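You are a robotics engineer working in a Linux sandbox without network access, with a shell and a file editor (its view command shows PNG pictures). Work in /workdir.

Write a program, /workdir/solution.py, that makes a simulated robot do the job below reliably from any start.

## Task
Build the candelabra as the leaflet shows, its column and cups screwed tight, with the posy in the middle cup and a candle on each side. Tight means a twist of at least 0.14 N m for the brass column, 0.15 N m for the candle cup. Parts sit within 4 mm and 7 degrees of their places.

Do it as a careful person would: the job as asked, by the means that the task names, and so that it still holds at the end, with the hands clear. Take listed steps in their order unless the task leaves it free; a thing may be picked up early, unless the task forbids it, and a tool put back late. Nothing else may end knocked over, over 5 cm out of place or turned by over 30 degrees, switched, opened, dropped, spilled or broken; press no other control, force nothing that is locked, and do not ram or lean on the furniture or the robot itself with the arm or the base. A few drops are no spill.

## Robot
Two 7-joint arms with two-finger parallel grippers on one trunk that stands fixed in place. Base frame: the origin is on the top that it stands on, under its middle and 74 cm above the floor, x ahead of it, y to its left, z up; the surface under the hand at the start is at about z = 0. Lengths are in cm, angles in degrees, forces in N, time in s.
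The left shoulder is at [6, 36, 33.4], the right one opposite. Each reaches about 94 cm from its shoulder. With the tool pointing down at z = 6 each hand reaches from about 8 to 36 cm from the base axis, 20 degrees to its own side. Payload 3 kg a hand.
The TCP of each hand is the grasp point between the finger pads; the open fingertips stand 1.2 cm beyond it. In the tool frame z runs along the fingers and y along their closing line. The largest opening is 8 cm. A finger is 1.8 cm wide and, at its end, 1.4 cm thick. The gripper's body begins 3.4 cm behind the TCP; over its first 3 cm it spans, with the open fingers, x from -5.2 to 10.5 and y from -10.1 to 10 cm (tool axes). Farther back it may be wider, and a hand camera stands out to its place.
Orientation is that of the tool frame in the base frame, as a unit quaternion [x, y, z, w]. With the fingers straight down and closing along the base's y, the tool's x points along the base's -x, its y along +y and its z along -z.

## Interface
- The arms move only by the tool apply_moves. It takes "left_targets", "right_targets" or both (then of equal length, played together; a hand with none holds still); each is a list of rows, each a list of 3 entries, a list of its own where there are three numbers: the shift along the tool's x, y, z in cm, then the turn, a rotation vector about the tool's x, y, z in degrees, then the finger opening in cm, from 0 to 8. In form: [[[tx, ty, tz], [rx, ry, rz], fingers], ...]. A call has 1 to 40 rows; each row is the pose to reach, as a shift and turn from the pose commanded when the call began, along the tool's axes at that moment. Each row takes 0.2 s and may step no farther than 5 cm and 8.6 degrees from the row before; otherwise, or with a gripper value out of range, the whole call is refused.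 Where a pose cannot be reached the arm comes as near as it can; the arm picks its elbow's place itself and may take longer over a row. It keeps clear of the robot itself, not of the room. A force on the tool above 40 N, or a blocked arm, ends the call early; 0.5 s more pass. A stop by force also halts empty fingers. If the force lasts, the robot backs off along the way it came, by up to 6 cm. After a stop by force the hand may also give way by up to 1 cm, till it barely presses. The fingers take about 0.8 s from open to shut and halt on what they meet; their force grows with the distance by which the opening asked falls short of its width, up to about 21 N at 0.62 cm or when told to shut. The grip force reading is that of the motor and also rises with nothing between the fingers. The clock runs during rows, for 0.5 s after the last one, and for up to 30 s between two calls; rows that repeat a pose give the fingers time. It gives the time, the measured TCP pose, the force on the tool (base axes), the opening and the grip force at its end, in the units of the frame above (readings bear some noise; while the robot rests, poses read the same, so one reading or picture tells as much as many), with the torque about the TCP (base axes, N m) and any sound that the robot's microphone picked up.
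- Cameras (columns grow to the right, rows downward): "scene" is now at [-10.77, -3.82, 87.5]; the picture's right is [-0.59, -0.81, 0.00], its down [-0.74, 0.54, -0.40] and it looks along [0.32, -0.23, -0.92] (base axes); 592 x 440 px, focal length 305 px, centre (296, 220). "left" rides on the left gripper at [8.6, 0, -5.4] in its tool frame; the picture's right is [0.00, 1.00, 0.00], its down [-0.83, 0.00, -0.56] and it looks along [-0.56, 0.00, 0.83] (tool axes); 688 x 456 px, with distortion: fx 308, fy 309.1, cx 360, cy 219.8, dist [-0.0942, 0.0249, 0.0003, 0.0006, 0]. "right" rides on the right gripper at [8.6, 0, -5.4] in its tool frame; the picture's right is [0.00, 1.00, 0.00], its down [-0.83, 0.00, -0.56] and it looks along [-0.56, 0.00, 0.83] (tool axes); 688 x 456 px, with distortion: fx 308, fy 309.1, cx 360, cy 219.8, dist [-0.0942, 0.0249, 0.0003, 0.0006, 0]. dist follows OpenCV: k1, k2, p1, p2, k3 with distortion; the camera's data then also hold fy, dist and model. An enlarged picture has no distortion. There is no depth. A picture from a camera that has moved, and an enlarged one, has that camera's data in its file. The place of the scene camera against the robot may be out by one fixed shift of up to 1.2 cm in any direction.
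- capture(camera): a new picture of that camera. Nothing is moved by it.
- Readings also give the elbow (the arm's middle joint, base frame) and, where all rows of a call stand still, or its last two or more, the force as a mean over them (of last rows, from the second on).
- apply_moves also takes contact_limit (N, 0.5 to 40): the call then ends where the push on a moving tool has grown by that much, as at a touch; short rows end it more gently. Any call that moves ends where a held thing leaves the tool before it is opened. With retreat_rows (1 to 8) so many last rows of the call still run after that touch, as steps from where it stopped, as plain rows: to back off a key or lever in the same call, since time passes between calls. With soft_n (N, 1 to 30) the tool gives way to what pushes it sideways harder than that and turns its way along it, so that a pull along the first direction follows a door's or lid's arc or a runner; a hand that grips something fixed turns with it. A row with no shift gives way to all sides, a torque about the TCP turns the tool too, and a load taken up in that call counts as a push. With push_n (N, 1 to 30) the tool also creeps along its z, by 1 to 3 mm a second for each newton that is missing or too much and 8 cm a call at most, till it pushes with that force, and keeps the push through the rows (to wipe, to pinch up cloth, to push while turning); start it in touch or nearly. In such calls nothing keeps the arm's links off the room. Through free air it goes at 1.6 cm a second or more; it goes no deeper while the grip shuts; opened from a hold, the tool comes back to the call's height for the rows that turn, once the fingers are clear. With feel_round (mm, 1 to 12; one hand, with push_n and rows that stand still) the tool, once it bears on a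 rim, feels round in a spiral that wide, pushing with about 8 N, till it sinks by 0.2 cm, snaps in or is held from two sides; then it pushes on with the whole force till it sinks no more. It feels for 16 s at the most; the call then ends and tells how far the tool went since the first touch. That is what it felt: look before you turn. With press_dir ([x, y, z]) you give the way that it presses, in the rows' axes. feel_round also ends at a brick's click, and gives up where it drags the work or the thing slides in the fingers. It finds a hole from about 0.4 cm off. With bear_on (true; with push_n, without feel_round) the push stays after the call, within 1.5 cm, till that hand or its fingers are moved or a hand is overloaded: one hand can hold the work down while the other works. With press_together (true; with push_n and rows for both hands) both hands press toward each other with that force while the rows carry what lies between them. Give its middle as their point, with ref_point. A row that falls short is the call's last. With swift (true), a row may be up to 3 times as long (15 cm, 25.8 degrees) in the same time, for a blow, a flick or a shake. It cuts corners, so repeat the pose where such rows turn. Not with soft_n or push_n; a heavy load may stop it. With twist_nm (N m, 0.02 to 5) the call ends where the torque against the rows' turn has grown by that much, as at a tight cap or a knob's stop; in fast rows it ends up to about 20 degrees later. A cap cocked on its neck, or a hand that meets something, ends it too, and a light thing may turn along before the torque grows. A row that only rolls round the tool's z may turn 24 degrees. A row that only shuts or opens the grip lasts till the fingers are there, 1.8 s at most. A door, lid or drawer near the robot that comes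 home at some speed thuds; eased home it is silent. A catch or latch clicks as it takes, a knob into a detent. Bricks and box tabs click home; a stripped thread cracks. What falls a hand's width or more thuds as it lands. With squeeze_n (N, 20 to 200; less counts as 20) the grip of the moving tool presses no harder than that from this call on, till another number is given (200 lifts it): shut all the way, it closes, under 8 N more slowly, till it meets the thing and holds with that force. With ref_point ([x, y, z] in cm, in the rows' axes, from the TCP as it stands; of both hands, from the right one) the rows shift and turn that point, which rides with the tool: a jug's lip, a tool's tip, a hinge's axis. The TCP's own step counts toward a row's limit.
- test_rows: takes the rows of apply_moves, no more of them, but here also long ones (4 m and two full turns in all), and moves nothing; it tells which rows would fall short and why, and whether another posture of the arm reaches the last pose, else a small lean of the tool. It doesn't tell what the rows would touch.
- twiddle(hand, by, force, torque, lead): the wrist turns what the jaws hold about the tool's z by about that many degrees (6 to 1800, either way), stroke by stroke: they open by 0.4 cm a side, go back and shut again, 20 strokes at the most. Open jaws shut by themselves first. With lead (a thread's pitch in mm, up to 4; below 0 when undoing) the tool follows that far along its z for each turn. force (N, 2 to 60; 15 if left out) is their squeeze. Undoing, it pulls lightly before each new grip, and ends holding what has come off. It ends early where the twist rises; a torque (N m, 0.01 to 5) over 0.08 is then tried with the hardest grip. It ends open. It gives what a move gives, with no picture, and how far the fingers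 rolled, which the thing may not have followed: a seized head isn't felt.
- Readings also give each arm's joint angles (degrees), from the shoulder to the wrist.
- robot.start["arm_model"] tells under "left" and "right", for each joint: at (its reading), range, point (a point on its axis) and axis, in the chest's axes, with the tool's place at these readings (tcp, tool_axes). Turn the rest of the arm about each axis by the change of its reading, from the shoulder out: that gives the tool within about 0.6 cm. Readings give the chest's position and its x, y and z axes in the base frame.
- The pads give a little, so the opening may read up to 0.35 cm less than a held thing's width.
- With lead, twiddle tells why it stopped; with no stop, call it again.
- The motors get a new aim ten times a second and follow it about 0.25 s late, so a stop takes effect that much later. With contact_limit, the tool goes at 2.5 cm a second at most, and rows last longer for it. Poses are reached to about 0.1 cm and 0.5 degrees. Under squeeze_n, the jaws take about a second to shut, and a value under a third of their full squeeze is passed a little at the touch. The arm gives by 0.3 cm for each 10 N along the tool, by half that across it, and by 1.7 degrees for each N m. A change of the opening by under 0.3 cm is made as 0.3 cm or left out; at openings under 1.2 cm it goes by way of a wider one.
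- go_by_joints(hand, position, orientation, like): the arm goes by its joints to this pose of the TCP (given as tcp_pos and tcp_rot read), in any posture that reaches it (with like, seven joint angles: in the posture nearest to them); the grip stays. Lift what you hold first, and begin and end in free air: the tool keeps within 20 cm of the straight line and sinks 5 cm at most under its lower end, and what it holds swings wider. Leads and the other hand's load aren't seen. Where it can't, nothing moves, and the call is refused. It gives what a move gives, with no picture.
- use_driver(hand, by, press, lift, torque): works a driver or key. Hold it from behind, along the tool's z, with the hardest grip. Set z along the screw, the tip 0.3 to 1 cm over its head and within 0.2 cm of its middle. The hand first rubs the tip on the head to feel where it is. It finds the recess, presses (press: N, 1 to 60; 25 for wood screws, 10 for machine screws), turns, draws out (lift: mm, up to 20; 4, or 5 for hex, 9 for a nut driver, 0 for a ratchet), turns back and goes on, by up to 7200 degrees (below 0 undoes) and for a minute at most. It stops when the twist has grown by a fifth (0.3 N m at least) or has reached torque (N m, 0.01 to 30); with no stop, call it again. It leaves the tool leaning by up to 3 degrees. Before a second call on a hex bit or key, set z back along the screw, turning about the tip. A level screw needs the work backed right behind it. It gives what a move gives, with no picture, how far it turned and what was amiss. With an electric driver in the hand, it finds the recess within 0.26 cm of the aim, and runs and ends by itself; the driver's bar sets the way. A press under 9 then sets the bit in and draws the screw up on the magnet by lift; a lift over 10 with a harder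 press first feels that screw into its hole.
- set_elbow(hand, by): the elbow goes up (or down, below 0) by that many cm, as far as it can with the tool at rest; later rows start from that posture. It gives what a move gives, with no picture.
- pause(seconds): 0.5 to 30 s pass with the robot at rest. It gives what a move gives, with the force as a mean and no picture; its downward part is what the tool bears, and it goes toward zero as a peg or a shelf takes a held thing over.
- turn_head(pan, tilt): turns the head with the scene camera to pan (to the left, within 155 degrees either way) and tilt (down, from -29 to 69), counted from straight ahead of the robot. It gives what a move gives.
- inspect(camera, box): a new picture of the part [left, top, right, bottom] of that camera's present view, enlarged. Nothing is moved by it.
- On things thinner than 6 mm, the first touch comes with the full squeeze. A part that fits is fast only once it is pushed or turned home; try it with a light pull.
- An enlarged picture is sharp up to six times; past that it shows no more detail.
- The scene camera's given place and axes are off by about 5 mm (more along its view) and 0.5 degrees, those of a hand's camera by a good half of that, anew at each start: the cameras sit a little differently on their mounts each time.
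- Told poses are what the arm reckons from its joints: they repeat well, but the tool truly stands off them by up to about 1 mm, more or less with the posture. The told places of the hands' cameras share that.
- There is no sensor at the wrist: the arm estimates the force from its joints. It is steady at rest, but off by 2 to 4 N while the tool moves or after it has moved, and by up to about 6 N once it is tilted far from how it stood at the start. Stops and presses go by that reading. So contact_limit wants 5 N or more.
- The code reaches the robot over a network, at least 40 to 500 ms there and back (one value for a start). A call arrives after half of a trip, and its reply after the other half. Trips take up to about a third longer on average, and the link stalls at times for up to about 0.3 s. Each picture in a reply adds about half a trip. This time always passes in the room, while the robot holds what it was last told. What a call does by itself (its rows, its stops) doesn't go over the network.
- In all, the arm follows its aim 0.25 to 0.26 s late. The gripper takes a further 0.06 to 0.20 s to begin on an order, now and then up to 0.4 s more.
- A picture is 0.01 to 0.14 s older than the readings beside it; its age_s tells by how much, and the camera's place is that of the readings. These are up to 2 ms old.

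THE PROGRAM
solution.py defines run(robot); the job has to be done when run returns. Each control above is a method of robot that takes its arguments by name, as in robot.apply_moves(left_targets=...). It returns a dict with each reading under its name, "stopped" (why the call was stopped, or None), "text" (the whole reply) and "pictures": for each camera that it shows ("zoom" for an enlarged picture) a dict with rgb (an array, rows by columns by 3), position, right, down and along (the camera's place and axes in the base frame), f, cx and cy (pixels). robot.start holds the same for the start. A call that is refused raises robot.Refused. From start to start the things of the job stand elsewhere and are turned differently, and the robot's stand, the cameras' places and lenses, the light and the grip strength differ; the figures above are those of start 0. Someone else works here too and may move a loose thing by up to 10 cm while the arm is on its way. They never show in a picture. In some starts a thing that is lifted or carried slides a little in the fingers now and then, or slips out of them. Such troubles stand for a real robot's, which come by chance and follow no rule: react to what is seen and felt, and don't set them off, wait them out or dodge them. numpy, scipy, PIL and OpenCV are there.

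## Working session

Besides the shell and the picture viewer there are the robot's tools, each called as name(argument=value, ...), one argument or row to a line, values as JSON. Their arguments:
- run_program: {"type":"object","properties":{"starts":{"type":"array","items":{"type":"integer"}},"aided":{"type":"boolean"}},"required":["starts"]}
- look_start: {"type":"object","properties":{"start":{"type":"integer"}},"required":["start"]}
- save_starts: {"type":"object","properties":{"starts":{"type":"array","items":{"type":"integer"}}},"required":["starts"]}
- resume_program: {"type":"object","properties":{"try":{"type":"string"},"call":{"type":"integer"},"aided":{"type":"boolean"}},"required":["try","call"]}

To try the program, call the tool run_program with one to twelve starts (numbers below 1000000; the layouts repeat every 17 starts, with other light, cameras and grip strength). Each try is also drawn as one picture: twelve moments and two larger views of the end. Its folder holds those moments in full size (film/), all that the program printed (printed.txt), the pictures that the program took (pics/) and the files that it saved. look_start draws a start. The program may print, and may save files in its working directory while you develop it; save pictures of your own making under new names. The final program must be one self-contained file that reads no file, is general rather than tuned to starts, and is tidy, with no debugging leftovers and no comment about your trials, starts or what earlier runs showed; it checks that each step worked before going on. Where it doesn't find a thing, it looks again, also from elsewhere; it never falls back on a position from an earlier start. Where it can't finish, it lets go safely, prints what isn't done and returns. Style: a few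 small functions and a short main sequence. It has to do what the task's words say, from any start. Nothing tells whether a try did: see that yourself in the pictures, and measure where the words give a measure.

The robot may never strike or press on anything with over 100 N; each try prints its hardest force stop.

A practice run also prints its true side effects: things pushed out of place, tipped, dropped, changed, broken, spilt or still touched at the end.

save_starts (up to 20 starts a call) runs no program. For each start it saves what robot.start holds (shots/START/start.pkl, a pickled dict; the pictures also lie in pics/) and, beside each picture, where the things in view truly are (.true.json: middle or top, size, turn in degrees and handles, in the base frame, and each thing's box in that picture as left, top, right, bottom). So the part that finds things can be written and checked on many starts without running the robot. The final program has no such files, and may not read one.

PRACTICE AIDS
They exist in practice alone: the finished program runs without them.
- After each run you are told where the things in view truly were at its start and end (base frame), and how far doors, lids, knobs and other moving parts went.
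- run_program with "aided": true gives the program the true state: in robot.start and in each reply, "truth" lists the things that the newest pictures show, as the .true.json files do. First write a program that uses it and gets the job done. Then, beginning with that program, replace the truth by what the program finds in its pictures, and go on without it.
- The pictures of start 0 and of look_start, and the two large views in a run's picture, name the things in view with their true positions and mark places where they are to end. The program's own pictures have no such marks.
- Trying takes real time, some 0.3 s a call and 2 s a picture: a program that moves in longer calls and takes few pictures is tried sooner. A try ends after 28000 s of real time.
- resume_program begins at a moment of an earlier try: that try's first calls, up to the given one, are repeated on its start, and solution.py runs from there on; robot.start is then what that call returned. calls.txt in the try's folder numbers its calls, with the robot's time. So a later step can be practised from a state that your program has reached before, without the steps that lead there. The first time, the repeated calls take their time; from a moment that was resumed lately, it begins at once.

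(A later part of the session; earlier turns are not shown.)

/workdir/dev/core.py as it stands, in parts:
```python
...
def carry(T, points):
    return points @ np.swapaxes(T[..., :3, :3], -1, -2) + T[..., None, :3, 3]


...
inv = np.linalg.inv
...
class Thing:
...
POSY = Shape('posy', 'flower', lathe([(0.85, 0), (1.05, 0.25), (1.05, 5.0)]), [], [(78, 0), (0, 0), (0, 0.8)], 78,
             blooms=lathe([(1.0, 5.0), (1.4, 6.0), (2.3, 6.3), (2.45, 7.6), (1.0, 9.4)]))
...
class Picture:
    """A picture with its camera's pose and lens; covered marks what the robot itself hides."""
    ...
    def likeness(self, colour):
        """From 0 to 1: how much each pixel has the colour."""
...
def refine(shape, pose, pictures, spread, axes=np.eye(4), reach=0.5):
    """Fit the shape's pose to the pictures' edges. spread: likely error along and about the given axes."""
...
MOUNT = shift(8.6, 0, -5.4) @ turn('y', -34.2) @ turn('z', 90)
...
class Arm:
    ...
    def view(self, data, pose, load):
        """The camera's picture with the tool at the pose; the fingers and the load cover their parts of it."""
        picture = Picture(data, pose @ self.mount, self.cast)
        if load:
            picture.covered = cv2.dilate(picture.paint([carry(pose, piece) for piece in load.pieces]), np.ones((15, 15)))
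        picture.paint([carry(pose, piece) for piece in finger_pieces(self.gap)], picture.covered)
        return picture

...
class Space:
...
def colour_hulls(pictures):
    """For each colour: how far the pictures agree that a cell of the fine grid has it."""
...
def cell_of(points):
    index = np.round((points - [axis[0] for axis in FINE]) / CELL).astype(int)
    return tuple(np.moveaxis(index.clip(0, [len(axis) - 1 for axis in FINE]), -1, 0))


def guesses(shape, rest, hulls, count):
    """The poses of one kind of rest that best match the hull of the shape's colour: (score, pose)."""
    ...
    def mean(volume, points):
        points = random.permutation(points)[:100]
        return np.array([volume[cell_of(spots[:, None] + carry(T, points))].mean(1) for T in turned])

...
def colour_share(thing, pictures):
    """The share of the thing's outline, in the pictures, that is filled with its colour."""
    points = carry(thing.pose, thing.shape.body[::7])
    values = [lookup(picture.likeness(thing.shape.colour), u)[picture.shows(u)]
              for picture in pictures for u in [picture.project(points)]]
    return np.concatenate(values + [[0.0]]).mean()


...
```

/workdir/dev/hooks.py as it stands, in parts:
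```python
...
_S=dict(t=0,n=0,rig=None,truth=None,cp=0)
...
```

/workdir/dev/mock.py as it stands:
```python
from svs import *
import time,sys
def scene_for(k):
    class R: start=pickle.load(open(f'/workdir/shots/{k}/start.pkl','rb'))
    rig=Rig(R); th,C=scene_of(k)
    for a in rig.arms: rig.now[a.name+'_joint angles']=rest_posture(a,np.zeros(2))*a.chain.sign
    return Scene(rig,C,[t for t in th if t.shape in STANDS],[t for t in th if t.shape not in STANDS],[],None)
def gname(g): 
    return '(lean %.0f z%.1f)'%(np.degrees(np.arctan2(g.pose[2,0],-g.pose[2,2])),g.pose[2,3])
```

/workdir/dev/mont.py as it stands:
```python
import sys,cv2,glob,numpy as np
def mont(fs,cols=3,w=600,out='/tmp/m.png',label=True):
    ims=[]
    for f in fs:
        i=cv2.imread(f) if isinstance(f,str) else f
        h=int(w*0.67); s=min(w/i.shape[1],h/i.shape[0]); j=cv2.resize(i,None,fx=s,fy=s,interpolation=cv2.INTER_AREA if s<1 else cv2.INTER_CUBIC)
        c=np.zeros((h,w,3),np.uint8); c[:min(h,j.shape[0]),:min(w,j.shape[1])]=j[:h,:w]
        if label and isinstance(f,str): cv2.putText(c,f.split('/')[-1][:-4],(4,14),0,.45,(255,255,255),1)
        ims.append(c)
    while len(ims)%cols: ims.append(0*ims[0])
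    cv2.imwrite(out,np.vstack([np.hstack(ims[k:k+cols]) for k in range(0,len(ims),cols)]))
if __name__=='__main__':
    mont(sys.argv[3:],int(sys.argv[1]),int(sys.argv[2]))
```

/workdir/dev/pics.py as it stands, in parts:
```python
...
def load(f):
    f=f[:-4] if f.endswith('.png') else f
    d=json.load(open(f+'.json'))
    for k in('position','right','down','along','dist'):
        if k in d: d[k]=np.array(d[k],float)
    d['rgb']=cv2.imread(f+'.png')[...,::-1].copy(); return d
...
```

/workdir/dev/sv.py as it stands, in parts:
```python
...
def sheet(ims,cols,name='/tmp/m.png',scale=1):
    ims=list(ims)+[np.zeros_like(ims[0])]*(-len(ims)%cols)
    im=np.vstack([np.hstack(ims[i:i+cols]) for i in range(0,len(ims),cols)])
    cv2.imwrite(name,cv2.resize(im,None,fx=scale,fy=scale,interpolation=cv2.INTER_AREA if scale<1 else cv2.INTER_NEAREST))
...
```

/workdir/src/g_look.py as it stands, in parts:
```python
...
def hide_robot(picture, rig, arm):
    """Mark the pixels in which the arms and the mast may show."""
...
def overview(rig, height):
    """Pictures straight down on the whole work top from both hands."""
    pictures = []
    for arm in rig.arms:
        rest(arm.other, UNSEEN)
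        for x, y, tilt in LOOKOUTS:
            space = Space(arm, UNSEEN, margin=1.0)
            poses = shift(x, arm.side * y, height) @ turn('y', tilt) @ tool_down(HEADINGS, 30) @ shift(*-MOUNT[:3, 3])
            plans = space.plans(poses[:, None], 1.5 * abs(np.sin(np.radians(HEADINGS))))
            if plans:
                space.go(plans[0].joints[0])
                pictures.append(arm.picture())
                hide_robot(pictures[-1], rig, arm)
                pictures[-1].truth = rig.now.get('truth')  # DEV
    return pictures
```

run_program(
  starts=[7,9,3],
  aided=true,
)

```text
start 7: the program ran to its end; ended at 176 s after 78 calls; force stops 0; side effects: none; picture: runs/030_start7/film.png
truly, at the start (base frame, cm): candelabra foot middle [24.3, 0.5, 1.7], turned 170.0 degrees; candelabra branch middle [31.0, 14.0, 3.5], turned -159.0 degrees; drip dish middle [25.5, 35.7, 2.2], turned 69.0 degrees; drip dish middle [32.1, 33.2, 2.2], turned 69.0 degrees; drip dish middle [38.6, 30.7, 2.2], turned 69.0 degrees; short dinner candle middle [16.5, -11.7, 7.1], turned 93.0 degrees; short dinner candle middle [23.3, -11.4, 7.1], turned 93.0 degrees; taped posy middle [5.8, -12.8, 4.7], turned -106.0 degrees; brass column middle [11.3, -2.3, 1.4], turned 112.0 degrees; candle cup middle [3.9, 19.9, 1.7], turned 119.0 degrees; candle cup middle [29.6, 26.8, 2.5], turned 69.0 degrees; candle cup middle [36.2, 24.3, 2.5], turned 69.0 degrees; candelabra leaflet middle [56.2, 12.0, 13.3], turned -88.0 degrees; red ranunculus middle [35.4, 52.0, 8.7], turned 90.0 degrees; white rose middle [31.8, 46.0, 8.9], turned 90.0 degrees; purple rose middle [28.3, 52.0, 8.9], turned 90.0 degrees
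truly, at the end (base frame, cm): candelabra foot middle [24.3, 0.5, 1.7], turned 170.0 degrees; candelabra branch middle [31.0, 14.0, 3.5], turned -159.0 degrees; drip dish middle [25.5, 35.7, 2.2], turned 69.0 degrees; drip dish middle [32.1, 33.2, 2.2], turned 69.0 degrees; drip dish middle [38.6, 30.7, 2.2], turned 69.0 degrees; short dinner candle middle [16.5, -11.7, 7.1], turned 93.0 degrees; short dinner candle middle [23.3, -11.4, 7.1], turned 93.0 degrees; taped posy middle [5.8, -12.8, 4.7], turned -106.0 degrees; brass column middle [11.4, -2.2, 1.4], turned 34.0 degrees; candle cup middle [3.9, 19.9, 1.7], turned 119.0 degrees; candle cup middle [29.6, 26.8, 2.5], turned 69.0 degrees; candle cup middle [36.2, 24.3, 2.5], turned 69.0 degrees; yellow ranunculus middle [21.4, 52.0, 8.6], turned 90.0 degrees; purple rose middle [28.3, 52.0, 8.9], turned 90.0 degrees; pink dahlia middle [24.9, 46.0, 8.6], turned 90.0 degrees
[    1]   left mount [ 0.24 -0.18 -0.1   0.08 -0.19  0.02] 0.86
[    5]   right mount [-0.02 -0.5   0.09  0.16  0.03  0.5 ] 0.88
[   70]   survey 69.9 [('foot', 24.3, 0.6, 1.7, 0), ('branch', 31.1, 14.1, 3.5, 0), ('dish', 38.7, 30.5, 2.2, 0), ('dish', 32.1, 32.9, 2.2, 0), ('dish', 25.5, 35.6, 2.1, 0), ('column', 11.4, -2.3, 1.4, 92), ('cup', 3.8, 20.0, 1.7, 0), ('cup', 36.3, 24.5, 2.5, 0), ('cup', 29.6, 26.6, 2.5, 0), ('candle', 23.3, -11.4, 6.8, 0), ('candle', 16.5, -11.7, 6.8, 0), ('posy', 35.9, 63.2, 1.9, 78)]
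[   70]      rehearsal: no way to bring a posy to its place
[   70]   site [24.3  0.6] 150 stays 11
[   70]      rehearsal: no way to bring a posy to its place
[   70]   site [24.3  0.6] 0 stays 11
[   70]      rehearsal: no way to bring a posy to its place
[   70]   site [24.3  0.6] 165 stays 11
[   70]      rehearsal: no way to bring a posy to its place
[   70]   site [ 37. -12.] 105  11
[   70]      rehearsal: no way to bring a posy to its place
[   70]   site [ 41.5 -24. ] 120  11
[   70]      rehearsal: no way to bring a posy to its place
[   70]   site [ 40. -18.] 105  11
[   70]      rehearsal: no way to bring a posy to its place
[   70]   site [34.  -7.5] 120  11
[   70]      rehearsal: no way to bring a posy to its place
[   70]   site [ 40. -24.] 90  11
[   70]      rehearsal: no way to bring a posy to its place
[   70]   site [38.5 -7.5] 90  11
[   70]      rehearsal: no way to bring a posy to its place
[   70]   site [ 43. -24.] 165  11
[   70]      rehearsal: no way to bring a posy to its place
[   70]   site [ 43.  -19.5] 135  11
[   70]      rehearsal: no way to bring a posy to its place
[   70]   site [ 43. -27.] 60  11
[   70] MOVE column [11.4 -2.3  1.4] right lean -93 z6.1 -> ('station', array([ 38.5, -13.9,   2.3])) cost -2.5 cpu 914
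[  115]   look column [11.3  -2.26  1.44] moved [-0.06  0.03  0.01] 175.8deg q 0.93 x 0.88 err [-0.    0.04  0.04]
[  115] MOVE column [11.3 -2.3  1.4] left lean 102 z2.8 -> ('station', array([ 38.5, -17.3,   2.4])) cost -2.9 cpu 925
[  148]   look column [11.25 -2.19  1.42] moved [-0.05  0.08 -0.02] 0.5deg q 0.97 x 0.89 err [-0.05  0.11  0.02]
[  154]   gap 2.14 2.6
Setback: the column could not be gripped
Setback: no clear way for the arm
Setback: no clear way for the arm
Setback: no clear way for the arm

start 9: the program ran to its end; ended at 173 s after 92 calls; force stops 0; side effects: none; picture: runs/030_start9/film.png
truly, at the start (base frame, cm): candelabra foot middle [23.1, 10.2, 1.7], turned 106.0 degrees; candelabra branch middle [36.0, 1.2, 4.4], turned -107.0 degrees; drip dish middle [22.6, 30.9, 2.2], turned 88.0 degrees; drip dish middle [29.6, 30.6, 2.2], turned 88.0 degrees; drip dish middle [36.5, 30.4, 2.2], turned 88.0 degrees; short dinner candle middle [17.9, -16.2, 7.1], turned 98.0 degrees; short dinner candle middle [24.7, -15.2, 7.1], turned 98.0 degrees; taped posy middle [26.0, -29.6, 1.9], turned -131.0 degrees; brass column middle [8.0, 0.3, 1.4], turned 97.0 degrees; candle cup middle [15.7, 23.5, 1.4], turned 92.0 degrees; candle cup middle [29.3, 23.8, 2.5], turned 88.0 degrees; candle cup middle [36.3, 23.6, 2.5], turned 88.0 degrees; red ranunculus middle [35.3, 52.0, 8.7], turned 90.0 degrees; white rose middle [31.8, 46.0, 8.9], turned 90.0 degrees; purple rose middle [28.3, 52.0, 8.9], turned 90.0 degrees; candelabra leaflet middle [56.4, 11.9, 13.3], turned -88.0 degrees
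truly, at the end (base frame, cm): candelabra foot middle [26.5, 1.5, 1.7], turned -14.0 degrees; candelabra branch middle [36.0, 1.2, 4.4], turned -107.0 degrees; drip dish middle [22.6, 30.9, 2.2], turned 88.0 degrees; drip dish middle [29.6, 30.6, 2.2], turned 88.0 degrees; drip dish middle [36.5, 30.4, 2.2], turned 88.0 degrees; short dinner candle middle [17.9, -16.2, 7.1], turned 98.0 degrees; short dinner candle middle [24.7, -15.2, 7.1], turned 98.0 degrees; taped posy middle [26.0, -29.6, 1.9], turned -131.0 degrees; brass column middle [8.0, 0.3, 1.4], turned 97.0 degrees; candle cup middle [15.7, 23.5, 1.4], turned 92.0 degrees; candle cup middle [29.3, 23.8, 2.5], turned 88.0 degrees; candle cup middle [36.3, 23.6, 2.5], turned 88.0 degrees; yellow ranunculus middle [21.3, 52.0, 8.6], turned 90.0 degrees; purple rose middle [28.3, 52.0, 8.9], turned 90.0 degrees; pink dahlia middle [24.8, 46.0, 8.6], turned 90.0 degrees
truly, parts that move: brown carton left top flap turns from 90 (shut) to 0 (open) degrees: 0 at the start, 0 to 0 on the way, 0 at the end
[    1]   left mount [ 0.21  0.26 -0.27  0.1  -0.08  0.03] 0.8
[    3]   right mount [ 0.03  0.37  0.32  0.03 -0.01  0.07] 0.82
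[   64]   survey 64.0 [('foot', 23.1, 10.0, 1.7, 0), ('branch', 36.0, 1.0, 4.4, 0), ('dish', 36.5, 30.2, 2.2, 0), ('dish', 29.5, 30.4, 2.2, 0), ('dish', 22.5, 30.7, 2.2, 0), ('column', 8.1, 0.3, 1.4, 92), ('cup', 15.5, 23.3, 1.5, 90), ('cup', 36.2, 23.5, 2.5, 0), ('cup', 29.3, 23.8, 2.5, 0), ('candle', 17.9, -16.4, 6.8, 0), ('candle', 24.7, -15.4, 6.8, 0), ('posy', 25.9, -29.6, 1.9, 78)]
[   64]   site [26.5  1.5] 150  12
[   64] MOVE foot [23.1 10.   1.7] right lean 0 z3.2 -> 0.0 cost 4.8 cpu 76
[  100]   look foot [23.07 10.2   1.79] moved [0.01 0.24 0.06] 0.0deg q 0.89 x 0.98 err [-0.03 -0.    0.09]
[  105]   gap 2.92 3.0
[  112]   load foot [26.5   1.5   5.69] moved [ 0.    0.   -0.01] 0.2deg q 0.83 x 2.92 err [0.   0.   0.09]
[  116]   lowered 0.15 [ 0.9  0.8 -8.9] stopped in row 8 (right hand): the force on the tool changed by as much as was asked; the commanded pose now lies on the row's line, as far along as the tool got
[  119]   seen foot [26.43  1.52  1.87] moved [-0.07  0.02  0.17] 0.5deg q 0.85 x 0.00 err [-0.07  0.02  0.17]
[  119]   height 0.17
[  119] MOVE column [8.1 0.3 1.4] left lean -53 z5.7 -> ('station', array([18.1, 12. ,  6.4])) cost 11.4 cpu 85
[  147]   look column [8.07 0.33 1.42] moved [-0.05  0.07  0.  ] 173.7deg q 0.93 x 0.86 err [0.07 0.03 0.02]
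Setback: no way to bring a column to its place
Setback: no clear way for the arm
Setback: no clear way for the arm
Setback: no clear way for the arm

start 3: the program ran to its end; ended at 178 s after 91 calls; force stops 0; side effects: none; picture: runs/030_start3/film.png
truly, at the start (base frame, cm): candelabra foot middle [15.9, -13.1, 1.7], turned -172.0 degrees; candelabra branch middle [32.2, -4.9, 4.4], turned -79.0 degrees; drip dish middle [18.3, 26.9, 2.2], turned 78.0 degrees; drip dish middle [25.1, 25.4, 2.2], turned 78.0 degrees; drip dish middle [32.0, 24.0, 2.2], turned 78.0 degrees; short dinner candle middle [32.5, -29.6, 7.1], turned 120.0 degrees; short dinner candle middle [38.4, -26.2, 7.1], turned 120.0 degrees; taped posy middle [3.7, -19.7, 1.9], turned -86.0 degrees; brass column middle [17.2, 0.5, 1.4], turned -179.0 degrees; candle cup middle [16.9, 20.2, 2.5], turned 78.0 degrees; candle cup middle [21.0, 10.0, 1.7], turned -165.0 degrees; candle cup middle [30.6, 17.3, 2.5], turned 78.0 degrees; candelabra leaflet middle [51.5, 3.9, 13.3], turned -93.0 degrees; white rose middle [31.8, 36.0, 8.9], turned 90.0 degrees; red ranunculus middle [35.4, 42.0, 8.7], turned 90.0 degrees; candle holder block middle [32.5, -29.6, 1.5], turned -60.0 degrees
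truly, at the end (base frame, cm): candelabra foot middle [23.5, -7.4, 1.7], turned -127.0 degrees; candelabra branch middle [32.2, -4.9, 4.4], turned -79.0 degrees; drip dish middle [18.3, 26.9, 2.2], turned 78.0 degrees; drip dish middle [25.1, 25.4, 2.2], turned 78.0 degrees; drip dish middle [32.0, 24.0, 2.2], turned 78.0 degrees; short dinner candle middle [32.5, -29.6, 7.1], turned 120.0 degrees; short dinner candle middle [38.4, -26.2, 7.1], turned 120.0 degrees; taped posy middle [3.7, -19.7, 1.9], turned -86.0 degrees; brass column middle [8.5, 1.8, 1.4], turned 67.0 degrees; candle cup middle [16.9, 20.2, 2.5], turned 78.0 degrees; candle cup middle [21.0, 10.0, 1.7], turned -165.0 degrees; candle cup middle [30.6, 17.3, 2.5], turned 78.0 degrees; yellow ranunculus middle [21.4, 42.0, 8.6], turned 90.0 degrees
[    1]   left mount [-0.07  0.23  0.21  0.08 -0.08  0.08] 0.88
[    4]   right mount [-0.11 -0.12  0.06  0.09  0.08  0.16] 0.87
[   63]   survey 63.0 [('foot', 15.9, -13.3, 1.7, 0), ('branch', 32.2, -5.1, 4.4, 0), ('dish', 32.0, 23.7, 2.2, 0), ('dish', 18.3, 26.7, 2.2, 0), ('dish', 25.2, 25.3, 2.2, 0), ('column', 17.0, 0.5, 1.4, 92), ('cup', 30.6, 17.1, 2.5, 0), ('cup', 16.9, 20.2, 2.5, 0), ('cup', 21.1, 9.9, 1.7, 0), ('candle', 38.4, -26.5, 6.8, 0), ('candle', 32.5, -29.8, 6.8, 0), ('posy', 3.5, -19.7, 1.9, 78)]
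[   63]   site [23.5 -7.5] 165  12
[   63] MOVE foot [ 15.9 -13.3   1.7] left lean 0 z3.2 -> 0.0 cost 4.8 cpu 114
[  110]   look foot [ 15.99 -13.22   1.76] moved [0.06 0.1  0.03] 0.0deg q 0.87 x 0.99 err [ 0.09 -0.12  0.06]
[  115]   gap 2.95 3.0
[  117]   load foot [23.46 -7.49  5.7 ] moved [-0.04  0.01  0.  ] 0.3deg q 0.79 x 2.95 err [ 0.06 -0.09  0.1 ]
[  122]   lowered 0.13 [-1.3  0.1 -9.7] stopped in row 9 (left hand): the force on the tool changed by as much as was asked; the commanded pose now lies on the row's line, as far along as the tool got
[  125]   seen foot [23.46 -7.47  1.77] moved [-0.04  0.03  0.07] 0.3deg q 0.96 x 0.00 err [-0.04 -0.07  0.07]
[  125]   height 0.07
[  125] MOVE column [17.   0.5  1.4] right lean -75 z5.9 -> ('station', array([ 43.2, -40.3,   1.8])) cost 2.2 cpu 127
[  158]   look column [17.04  0.52  1.43] moved [0. 0. 0.] 0.0deg q 0.00 x 0.00 err [ 8.64 -0.88  0.03]
Setback: the column is not where it was seen
Setback: no clear way for the arm
Setback: no clear way for the arm
Setback: no clear way for the arm
```

```bash
cd /workdir && ls runs/030_start7 runs/030_start7/pics | head -70; cat dev/sv.py; cat runs/030_start7/pics/$(ls runs/030_start7/pics | grep json | sed -n 9p)
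```

```text
runs/030_start7:
calls.txt
f0114_look_column.jpg
f0148_look_column.jpg
film
film.png
pics
printed.txt
solution.py
state_00069.9.pkl
state_00114.9.pkl
state_00158.4.pkl
state_00162.6.pkl
state_00166.7.pkl

runs/030_start7/pics:
000_left.json
000_left.png
000_right.json
000_right.png
000_scene.json
000_scene.png
002_left.json
002_left.png
003_zoom.json
003_zoom.png
004_zoom.json
004_zoom.png
006_right.json
006_right.png
007_zoom.json
007_zoom.png
009_zoom.json
009_zoom.png
021_left.json
021_left.png
026_left.json
026_left.png
030_left.json
030_left.png
033_left.json
033_left.png
035_left.json
035_left.png
043_right.json
043_right.png
048_right.json
048_right.png
052_right.json
052_right.png
054_right.json
054_right.png
057_right.json
057_right.png
067_zoom.json
067_zoom.png
082_zoom.json
082_zoom.png
from w1 import *
import glob,json
def survey_of(path):
    ds,model=pickle.load(open(path,'rb')); out=[]
    for d in ds:
        p=Picture.__new__(Picture); p.__dict__.update(d); rgb=p.rgb; p.rgb=rgb.astype(np.float32)
        log=np.log(cv2.GaussianBlur(p.rgb,(0,0),.6)+6); p.red,p.yellow=log[...,0]-log[...,1],log[...,1]-log[...,2]
        out.append(p)
    return out
def sheet(ims,cols,name='/tmp/m.png',scale=1):
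    ims=list(ims)+[np.zeros_like(ims[0])]*(-len(ims)%cols)
    im=np.vstack([np.hstack(ims[i:i+cols]) for i in range(0,len(ims),cols)])
    cv2.imwrite(name,cv2.resize(im,None,fx=scale,fy=scale,interpolation=cv2.INTER_AREA if scale<1 else cv2.INTER_NEAREST))
def bgr(p):
    im=p.rgb[...,::-1].astype(np.uint8).copy(); im[p.covered>0]//=2; return im
{"position": [45.27, -5.46, 47.49], "right": [0.0019, 1.0, -0.0007], "down": [0.8272, -0.0013, 0.5619], "along": [0.5619, -0.0016, -0.8272], "f": 819.8, "cx": -103.3, "cy": -125.8, "age_s": 0.032}
```

```bash
cd /workdir && python3 dev/mont.py 3 600 runs/030_start7/pics/0{21,26,30,33,35}_left.png runs/030_start7/pics/0{43,48,52,54,57}_right.png
```

```text
(no output)
```

View /tmp/m.png

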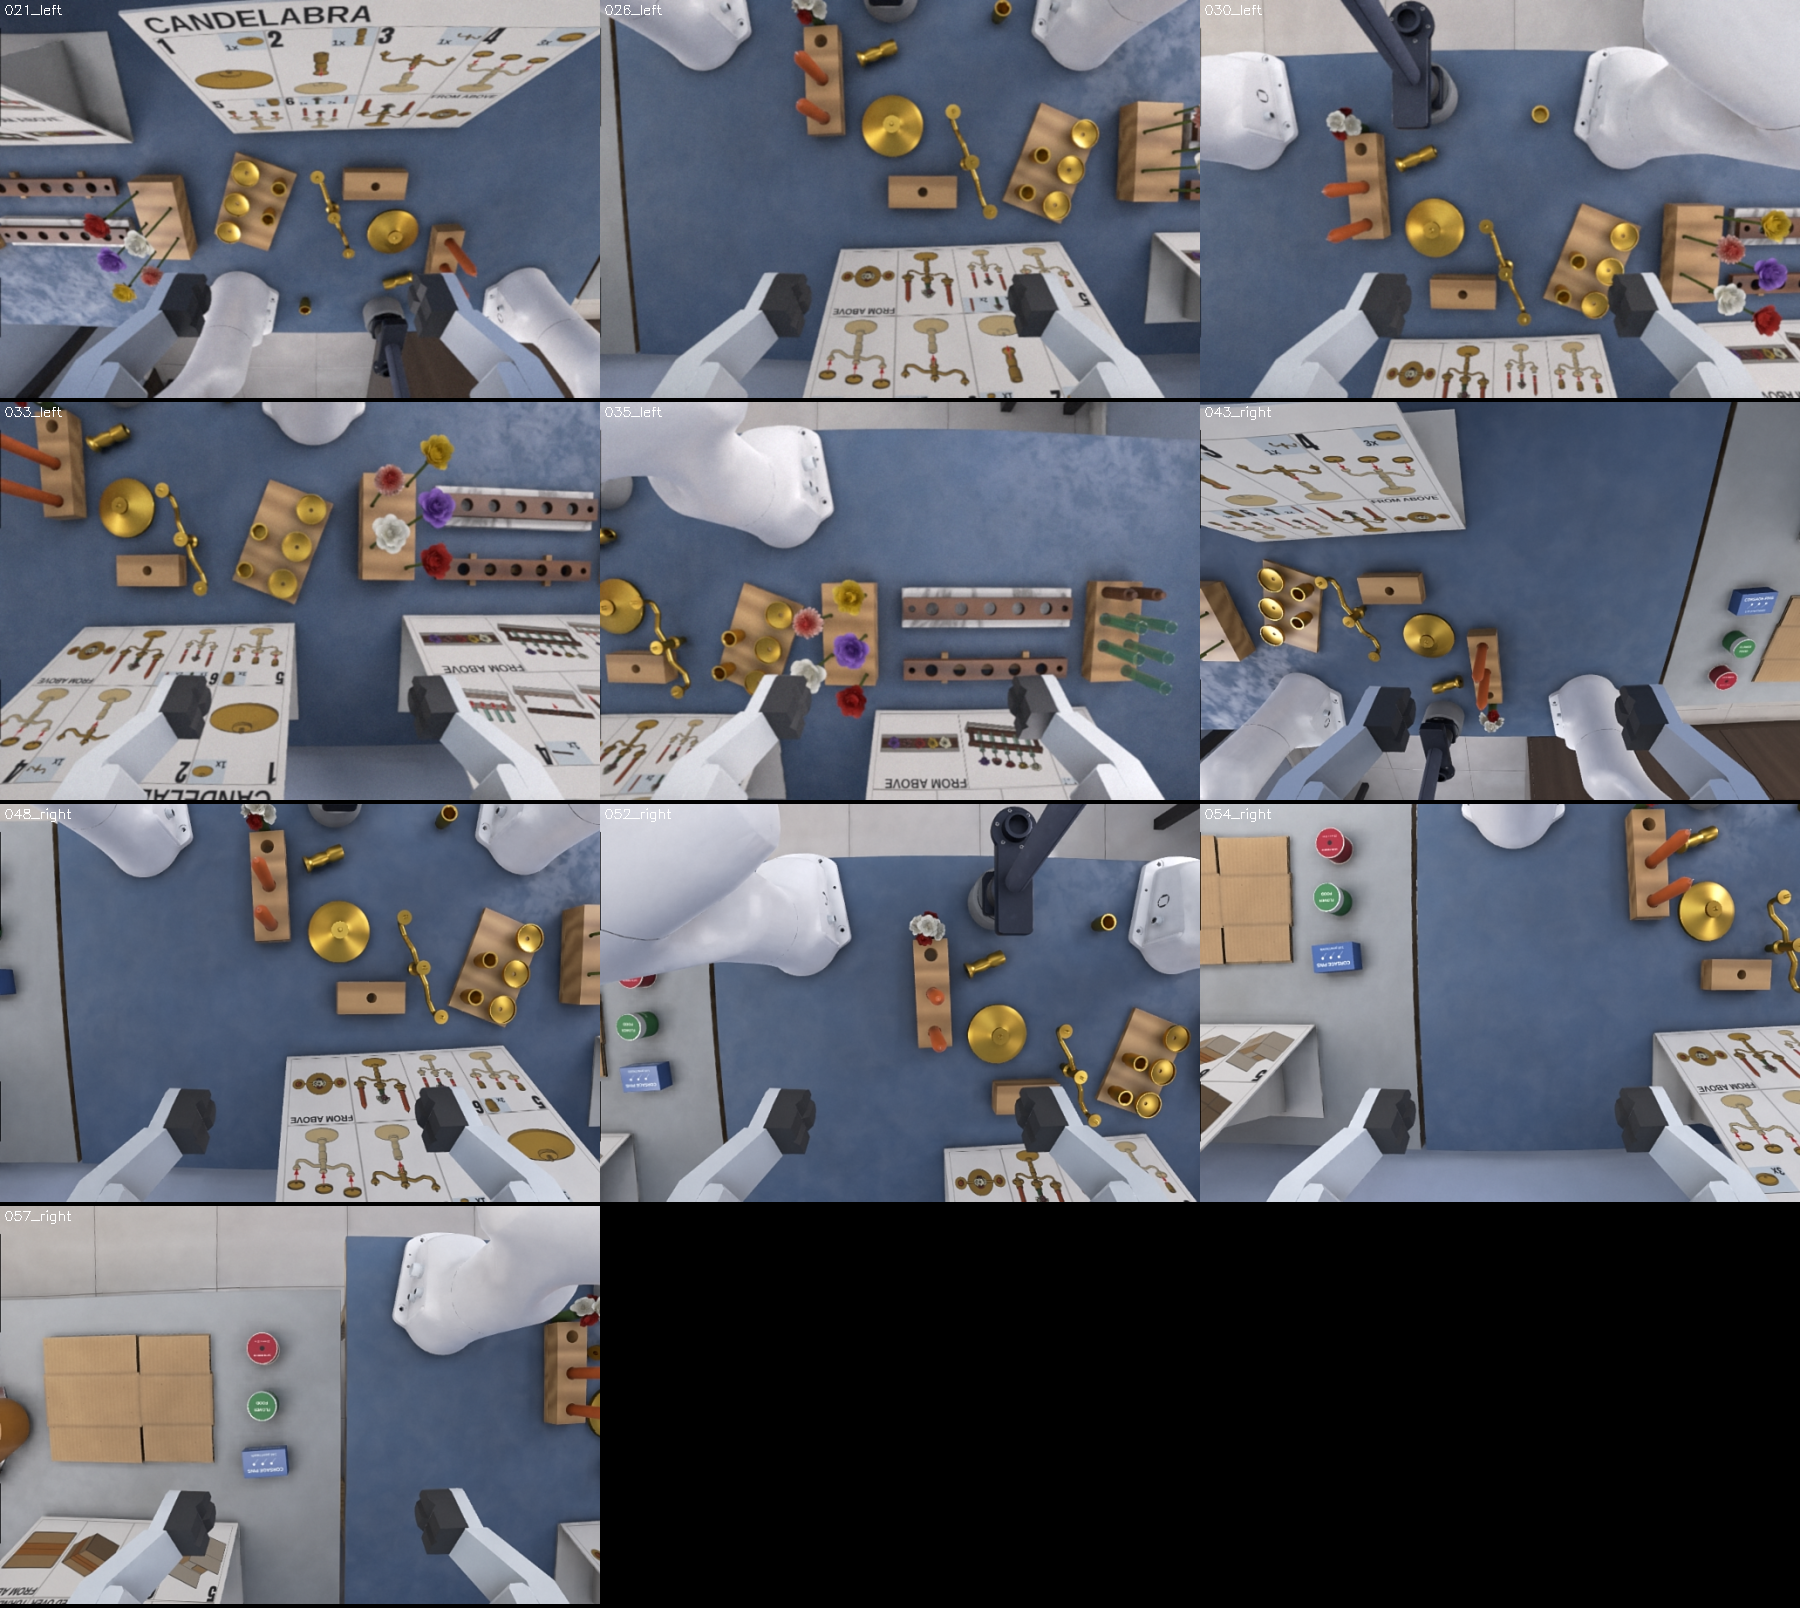

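```bash
cd /workdir && cat >> dev/hooks.py <<'E'
def dump_survey(pictures):
    _pk.dump([dict(rgb=cv2.imencode('.png',p.rgb.astype(np.uint8))[1],covered=np.packbits(p.covered>0),pose=p.pose,f=p.focal,c=p.middle,dist=p.dist,
        cast=(np.log(cv2.GaussianBlur(p.rgb,(0,0),.6)[0,0]+6)@[1,-1,0]-p.red[0,0],np.log(cv2.GaussianBlur(p.rgb,(0,0),.6)[0,0]+6)@[0,1,-1]-p.yellow[0,0])) for p in pictures],open('survey_%04d.pkl'%_S['t'],'wb'))
def load_survey(path):
    out=[]
    for d in _pk.load(open(path,'rb')):
        p=Picture(dict(rgb=cv2.imdecode(d['rgb'],1),f=d['f'][0],fy=d['f'][1],cx=d['c'][0],cy=d['c'][1],dist=d['dist']),d['pose'],d['cast'])
        p.covered=np.unpackbits(d['covered'])[:p.covered.size].reshape(p.covered.shape); out.append(p)
    return out
E
python3 - <<'E'
p='/workdir/src/g_look.py'; s=open(p).read()
s=s.replace("                pictures[-1].truth = rig.now.get('truth')  # DEV\n","    dump_survey(pictures)  # DEV\n")
open(p,'w').write(s)
E
./build; cat > /tmp/h.py <<'E'
from mock import *
import json,core
from PIL import Image
d=pickle.load(open('runs/030_start7/state_00069.9.pkl','rb')); st=pickle.load(open('shots/7/start.pkl','rb'))
sc=scene_for(7); pics=[]
for n in '021_left 026_left 030_left 033_left 035_left 043_right 048_right 052_right 054_right 057_right'.split():
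    j=json.load(open(f'runs/030_start7/pics/{n}.json')); j['rgb']=np.array(Image.open(f'runs/030_start7/pics/{n}.png'))[...,:3]
    C=np.eye(4); C[:3,:3]=np.array([j['right'],j['down'],j['along']]).T; C[:3,3]=j['position']
    i=int('right' in n); a=sc.rig.arms[i]; a.mount,a.cast=d['arms'][i][:2]
    p=a.view(j,C@inv(MOUNT),None); hide_robot(p,sc.rig,a); pics.append(p)
print([a.cast for a in sc.rig.arms])
pickle.dump(0,open('/tmp/x','wb')); dump_survey(pics)
h=colour_hulls(pics)
for r in POSY.rests:
    for s,P in guesses(POSY,r,h,4):
        P2,q=refine(POSY,P,pics,[0.3, 0.3, 0.05, 0, 0, 3], reach=0.9); t=Thing(POSY,P2)
        print(r,t.middle,'score %.2f q %.2f share %.2f'%(s,q,colour_share(t,pics)), 'tape %.2f'%h['tape'][cell_of(carry(P,POSY.body))].mean())
sheet([np.dstack([p.likeness('flower'),p.likeness('tape'),p.covered]).clip(0,1).__mul__(255).astype(np.uint8) for p in pics],3,scale=.8)
E
./py /tmp/h.py; mv survey_0000.pkl dev/sv7b.pkl
```

```text
[[np.float32(-0.016195059), np.float32(-0.04979253)], [np.float32(-0.03150153), np.float32(-0.07851601)]]
(78, 0) [48.18 -4.72  1.94] score 0.52 q 0.37 share 0.94 tape 0.00
(78, 0) [36.57 63.16  1.94] score 0.44 q 0.49 share 0.77 tape 0.00
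(78, 0) [49.78 -9.54  1.94] score 0.44 q 0.16 share 0.36 tape 0.00
(78, 0) [34.64 68.88  1.94] score 0.44 q 0.46 share 0.83 tape 0.00
(0, 0) [  6.02 -12.47   4.7 ] score 0.57 q 0.50 share 0.53 tape 0.04
(0, 0) [  4.43 -14.16   4.7 ] score 0.35 q 0.65 share 0.76 tape 0.01
(0, 0) [24.36 59.73  4.7 ] score 0.33 q 0.76 share 0.90 tape 0.00
(0, 0) [49.11 29.91  4.7 ] score 0.32 q 0.52 share 0.97 tape 0.00
(0, 0.8) [  5.92 -12.6    5.5 ] score 0.59 q 0.57 share 0.67 tape 0.04
(0, 0.8) [24.3 59.6  5.5] score 0.36 q 0.67 share 0.90 tape 0.00
(0, 0.8) [  4.58 -14.23   5.5 ] score 0.33 q 0.74 share 0.84 tape 0.01
(0, 0.8) [48.38 29.09  5.5 ] score 0.29 q 0.45 share 0.96 tape 0.00
```

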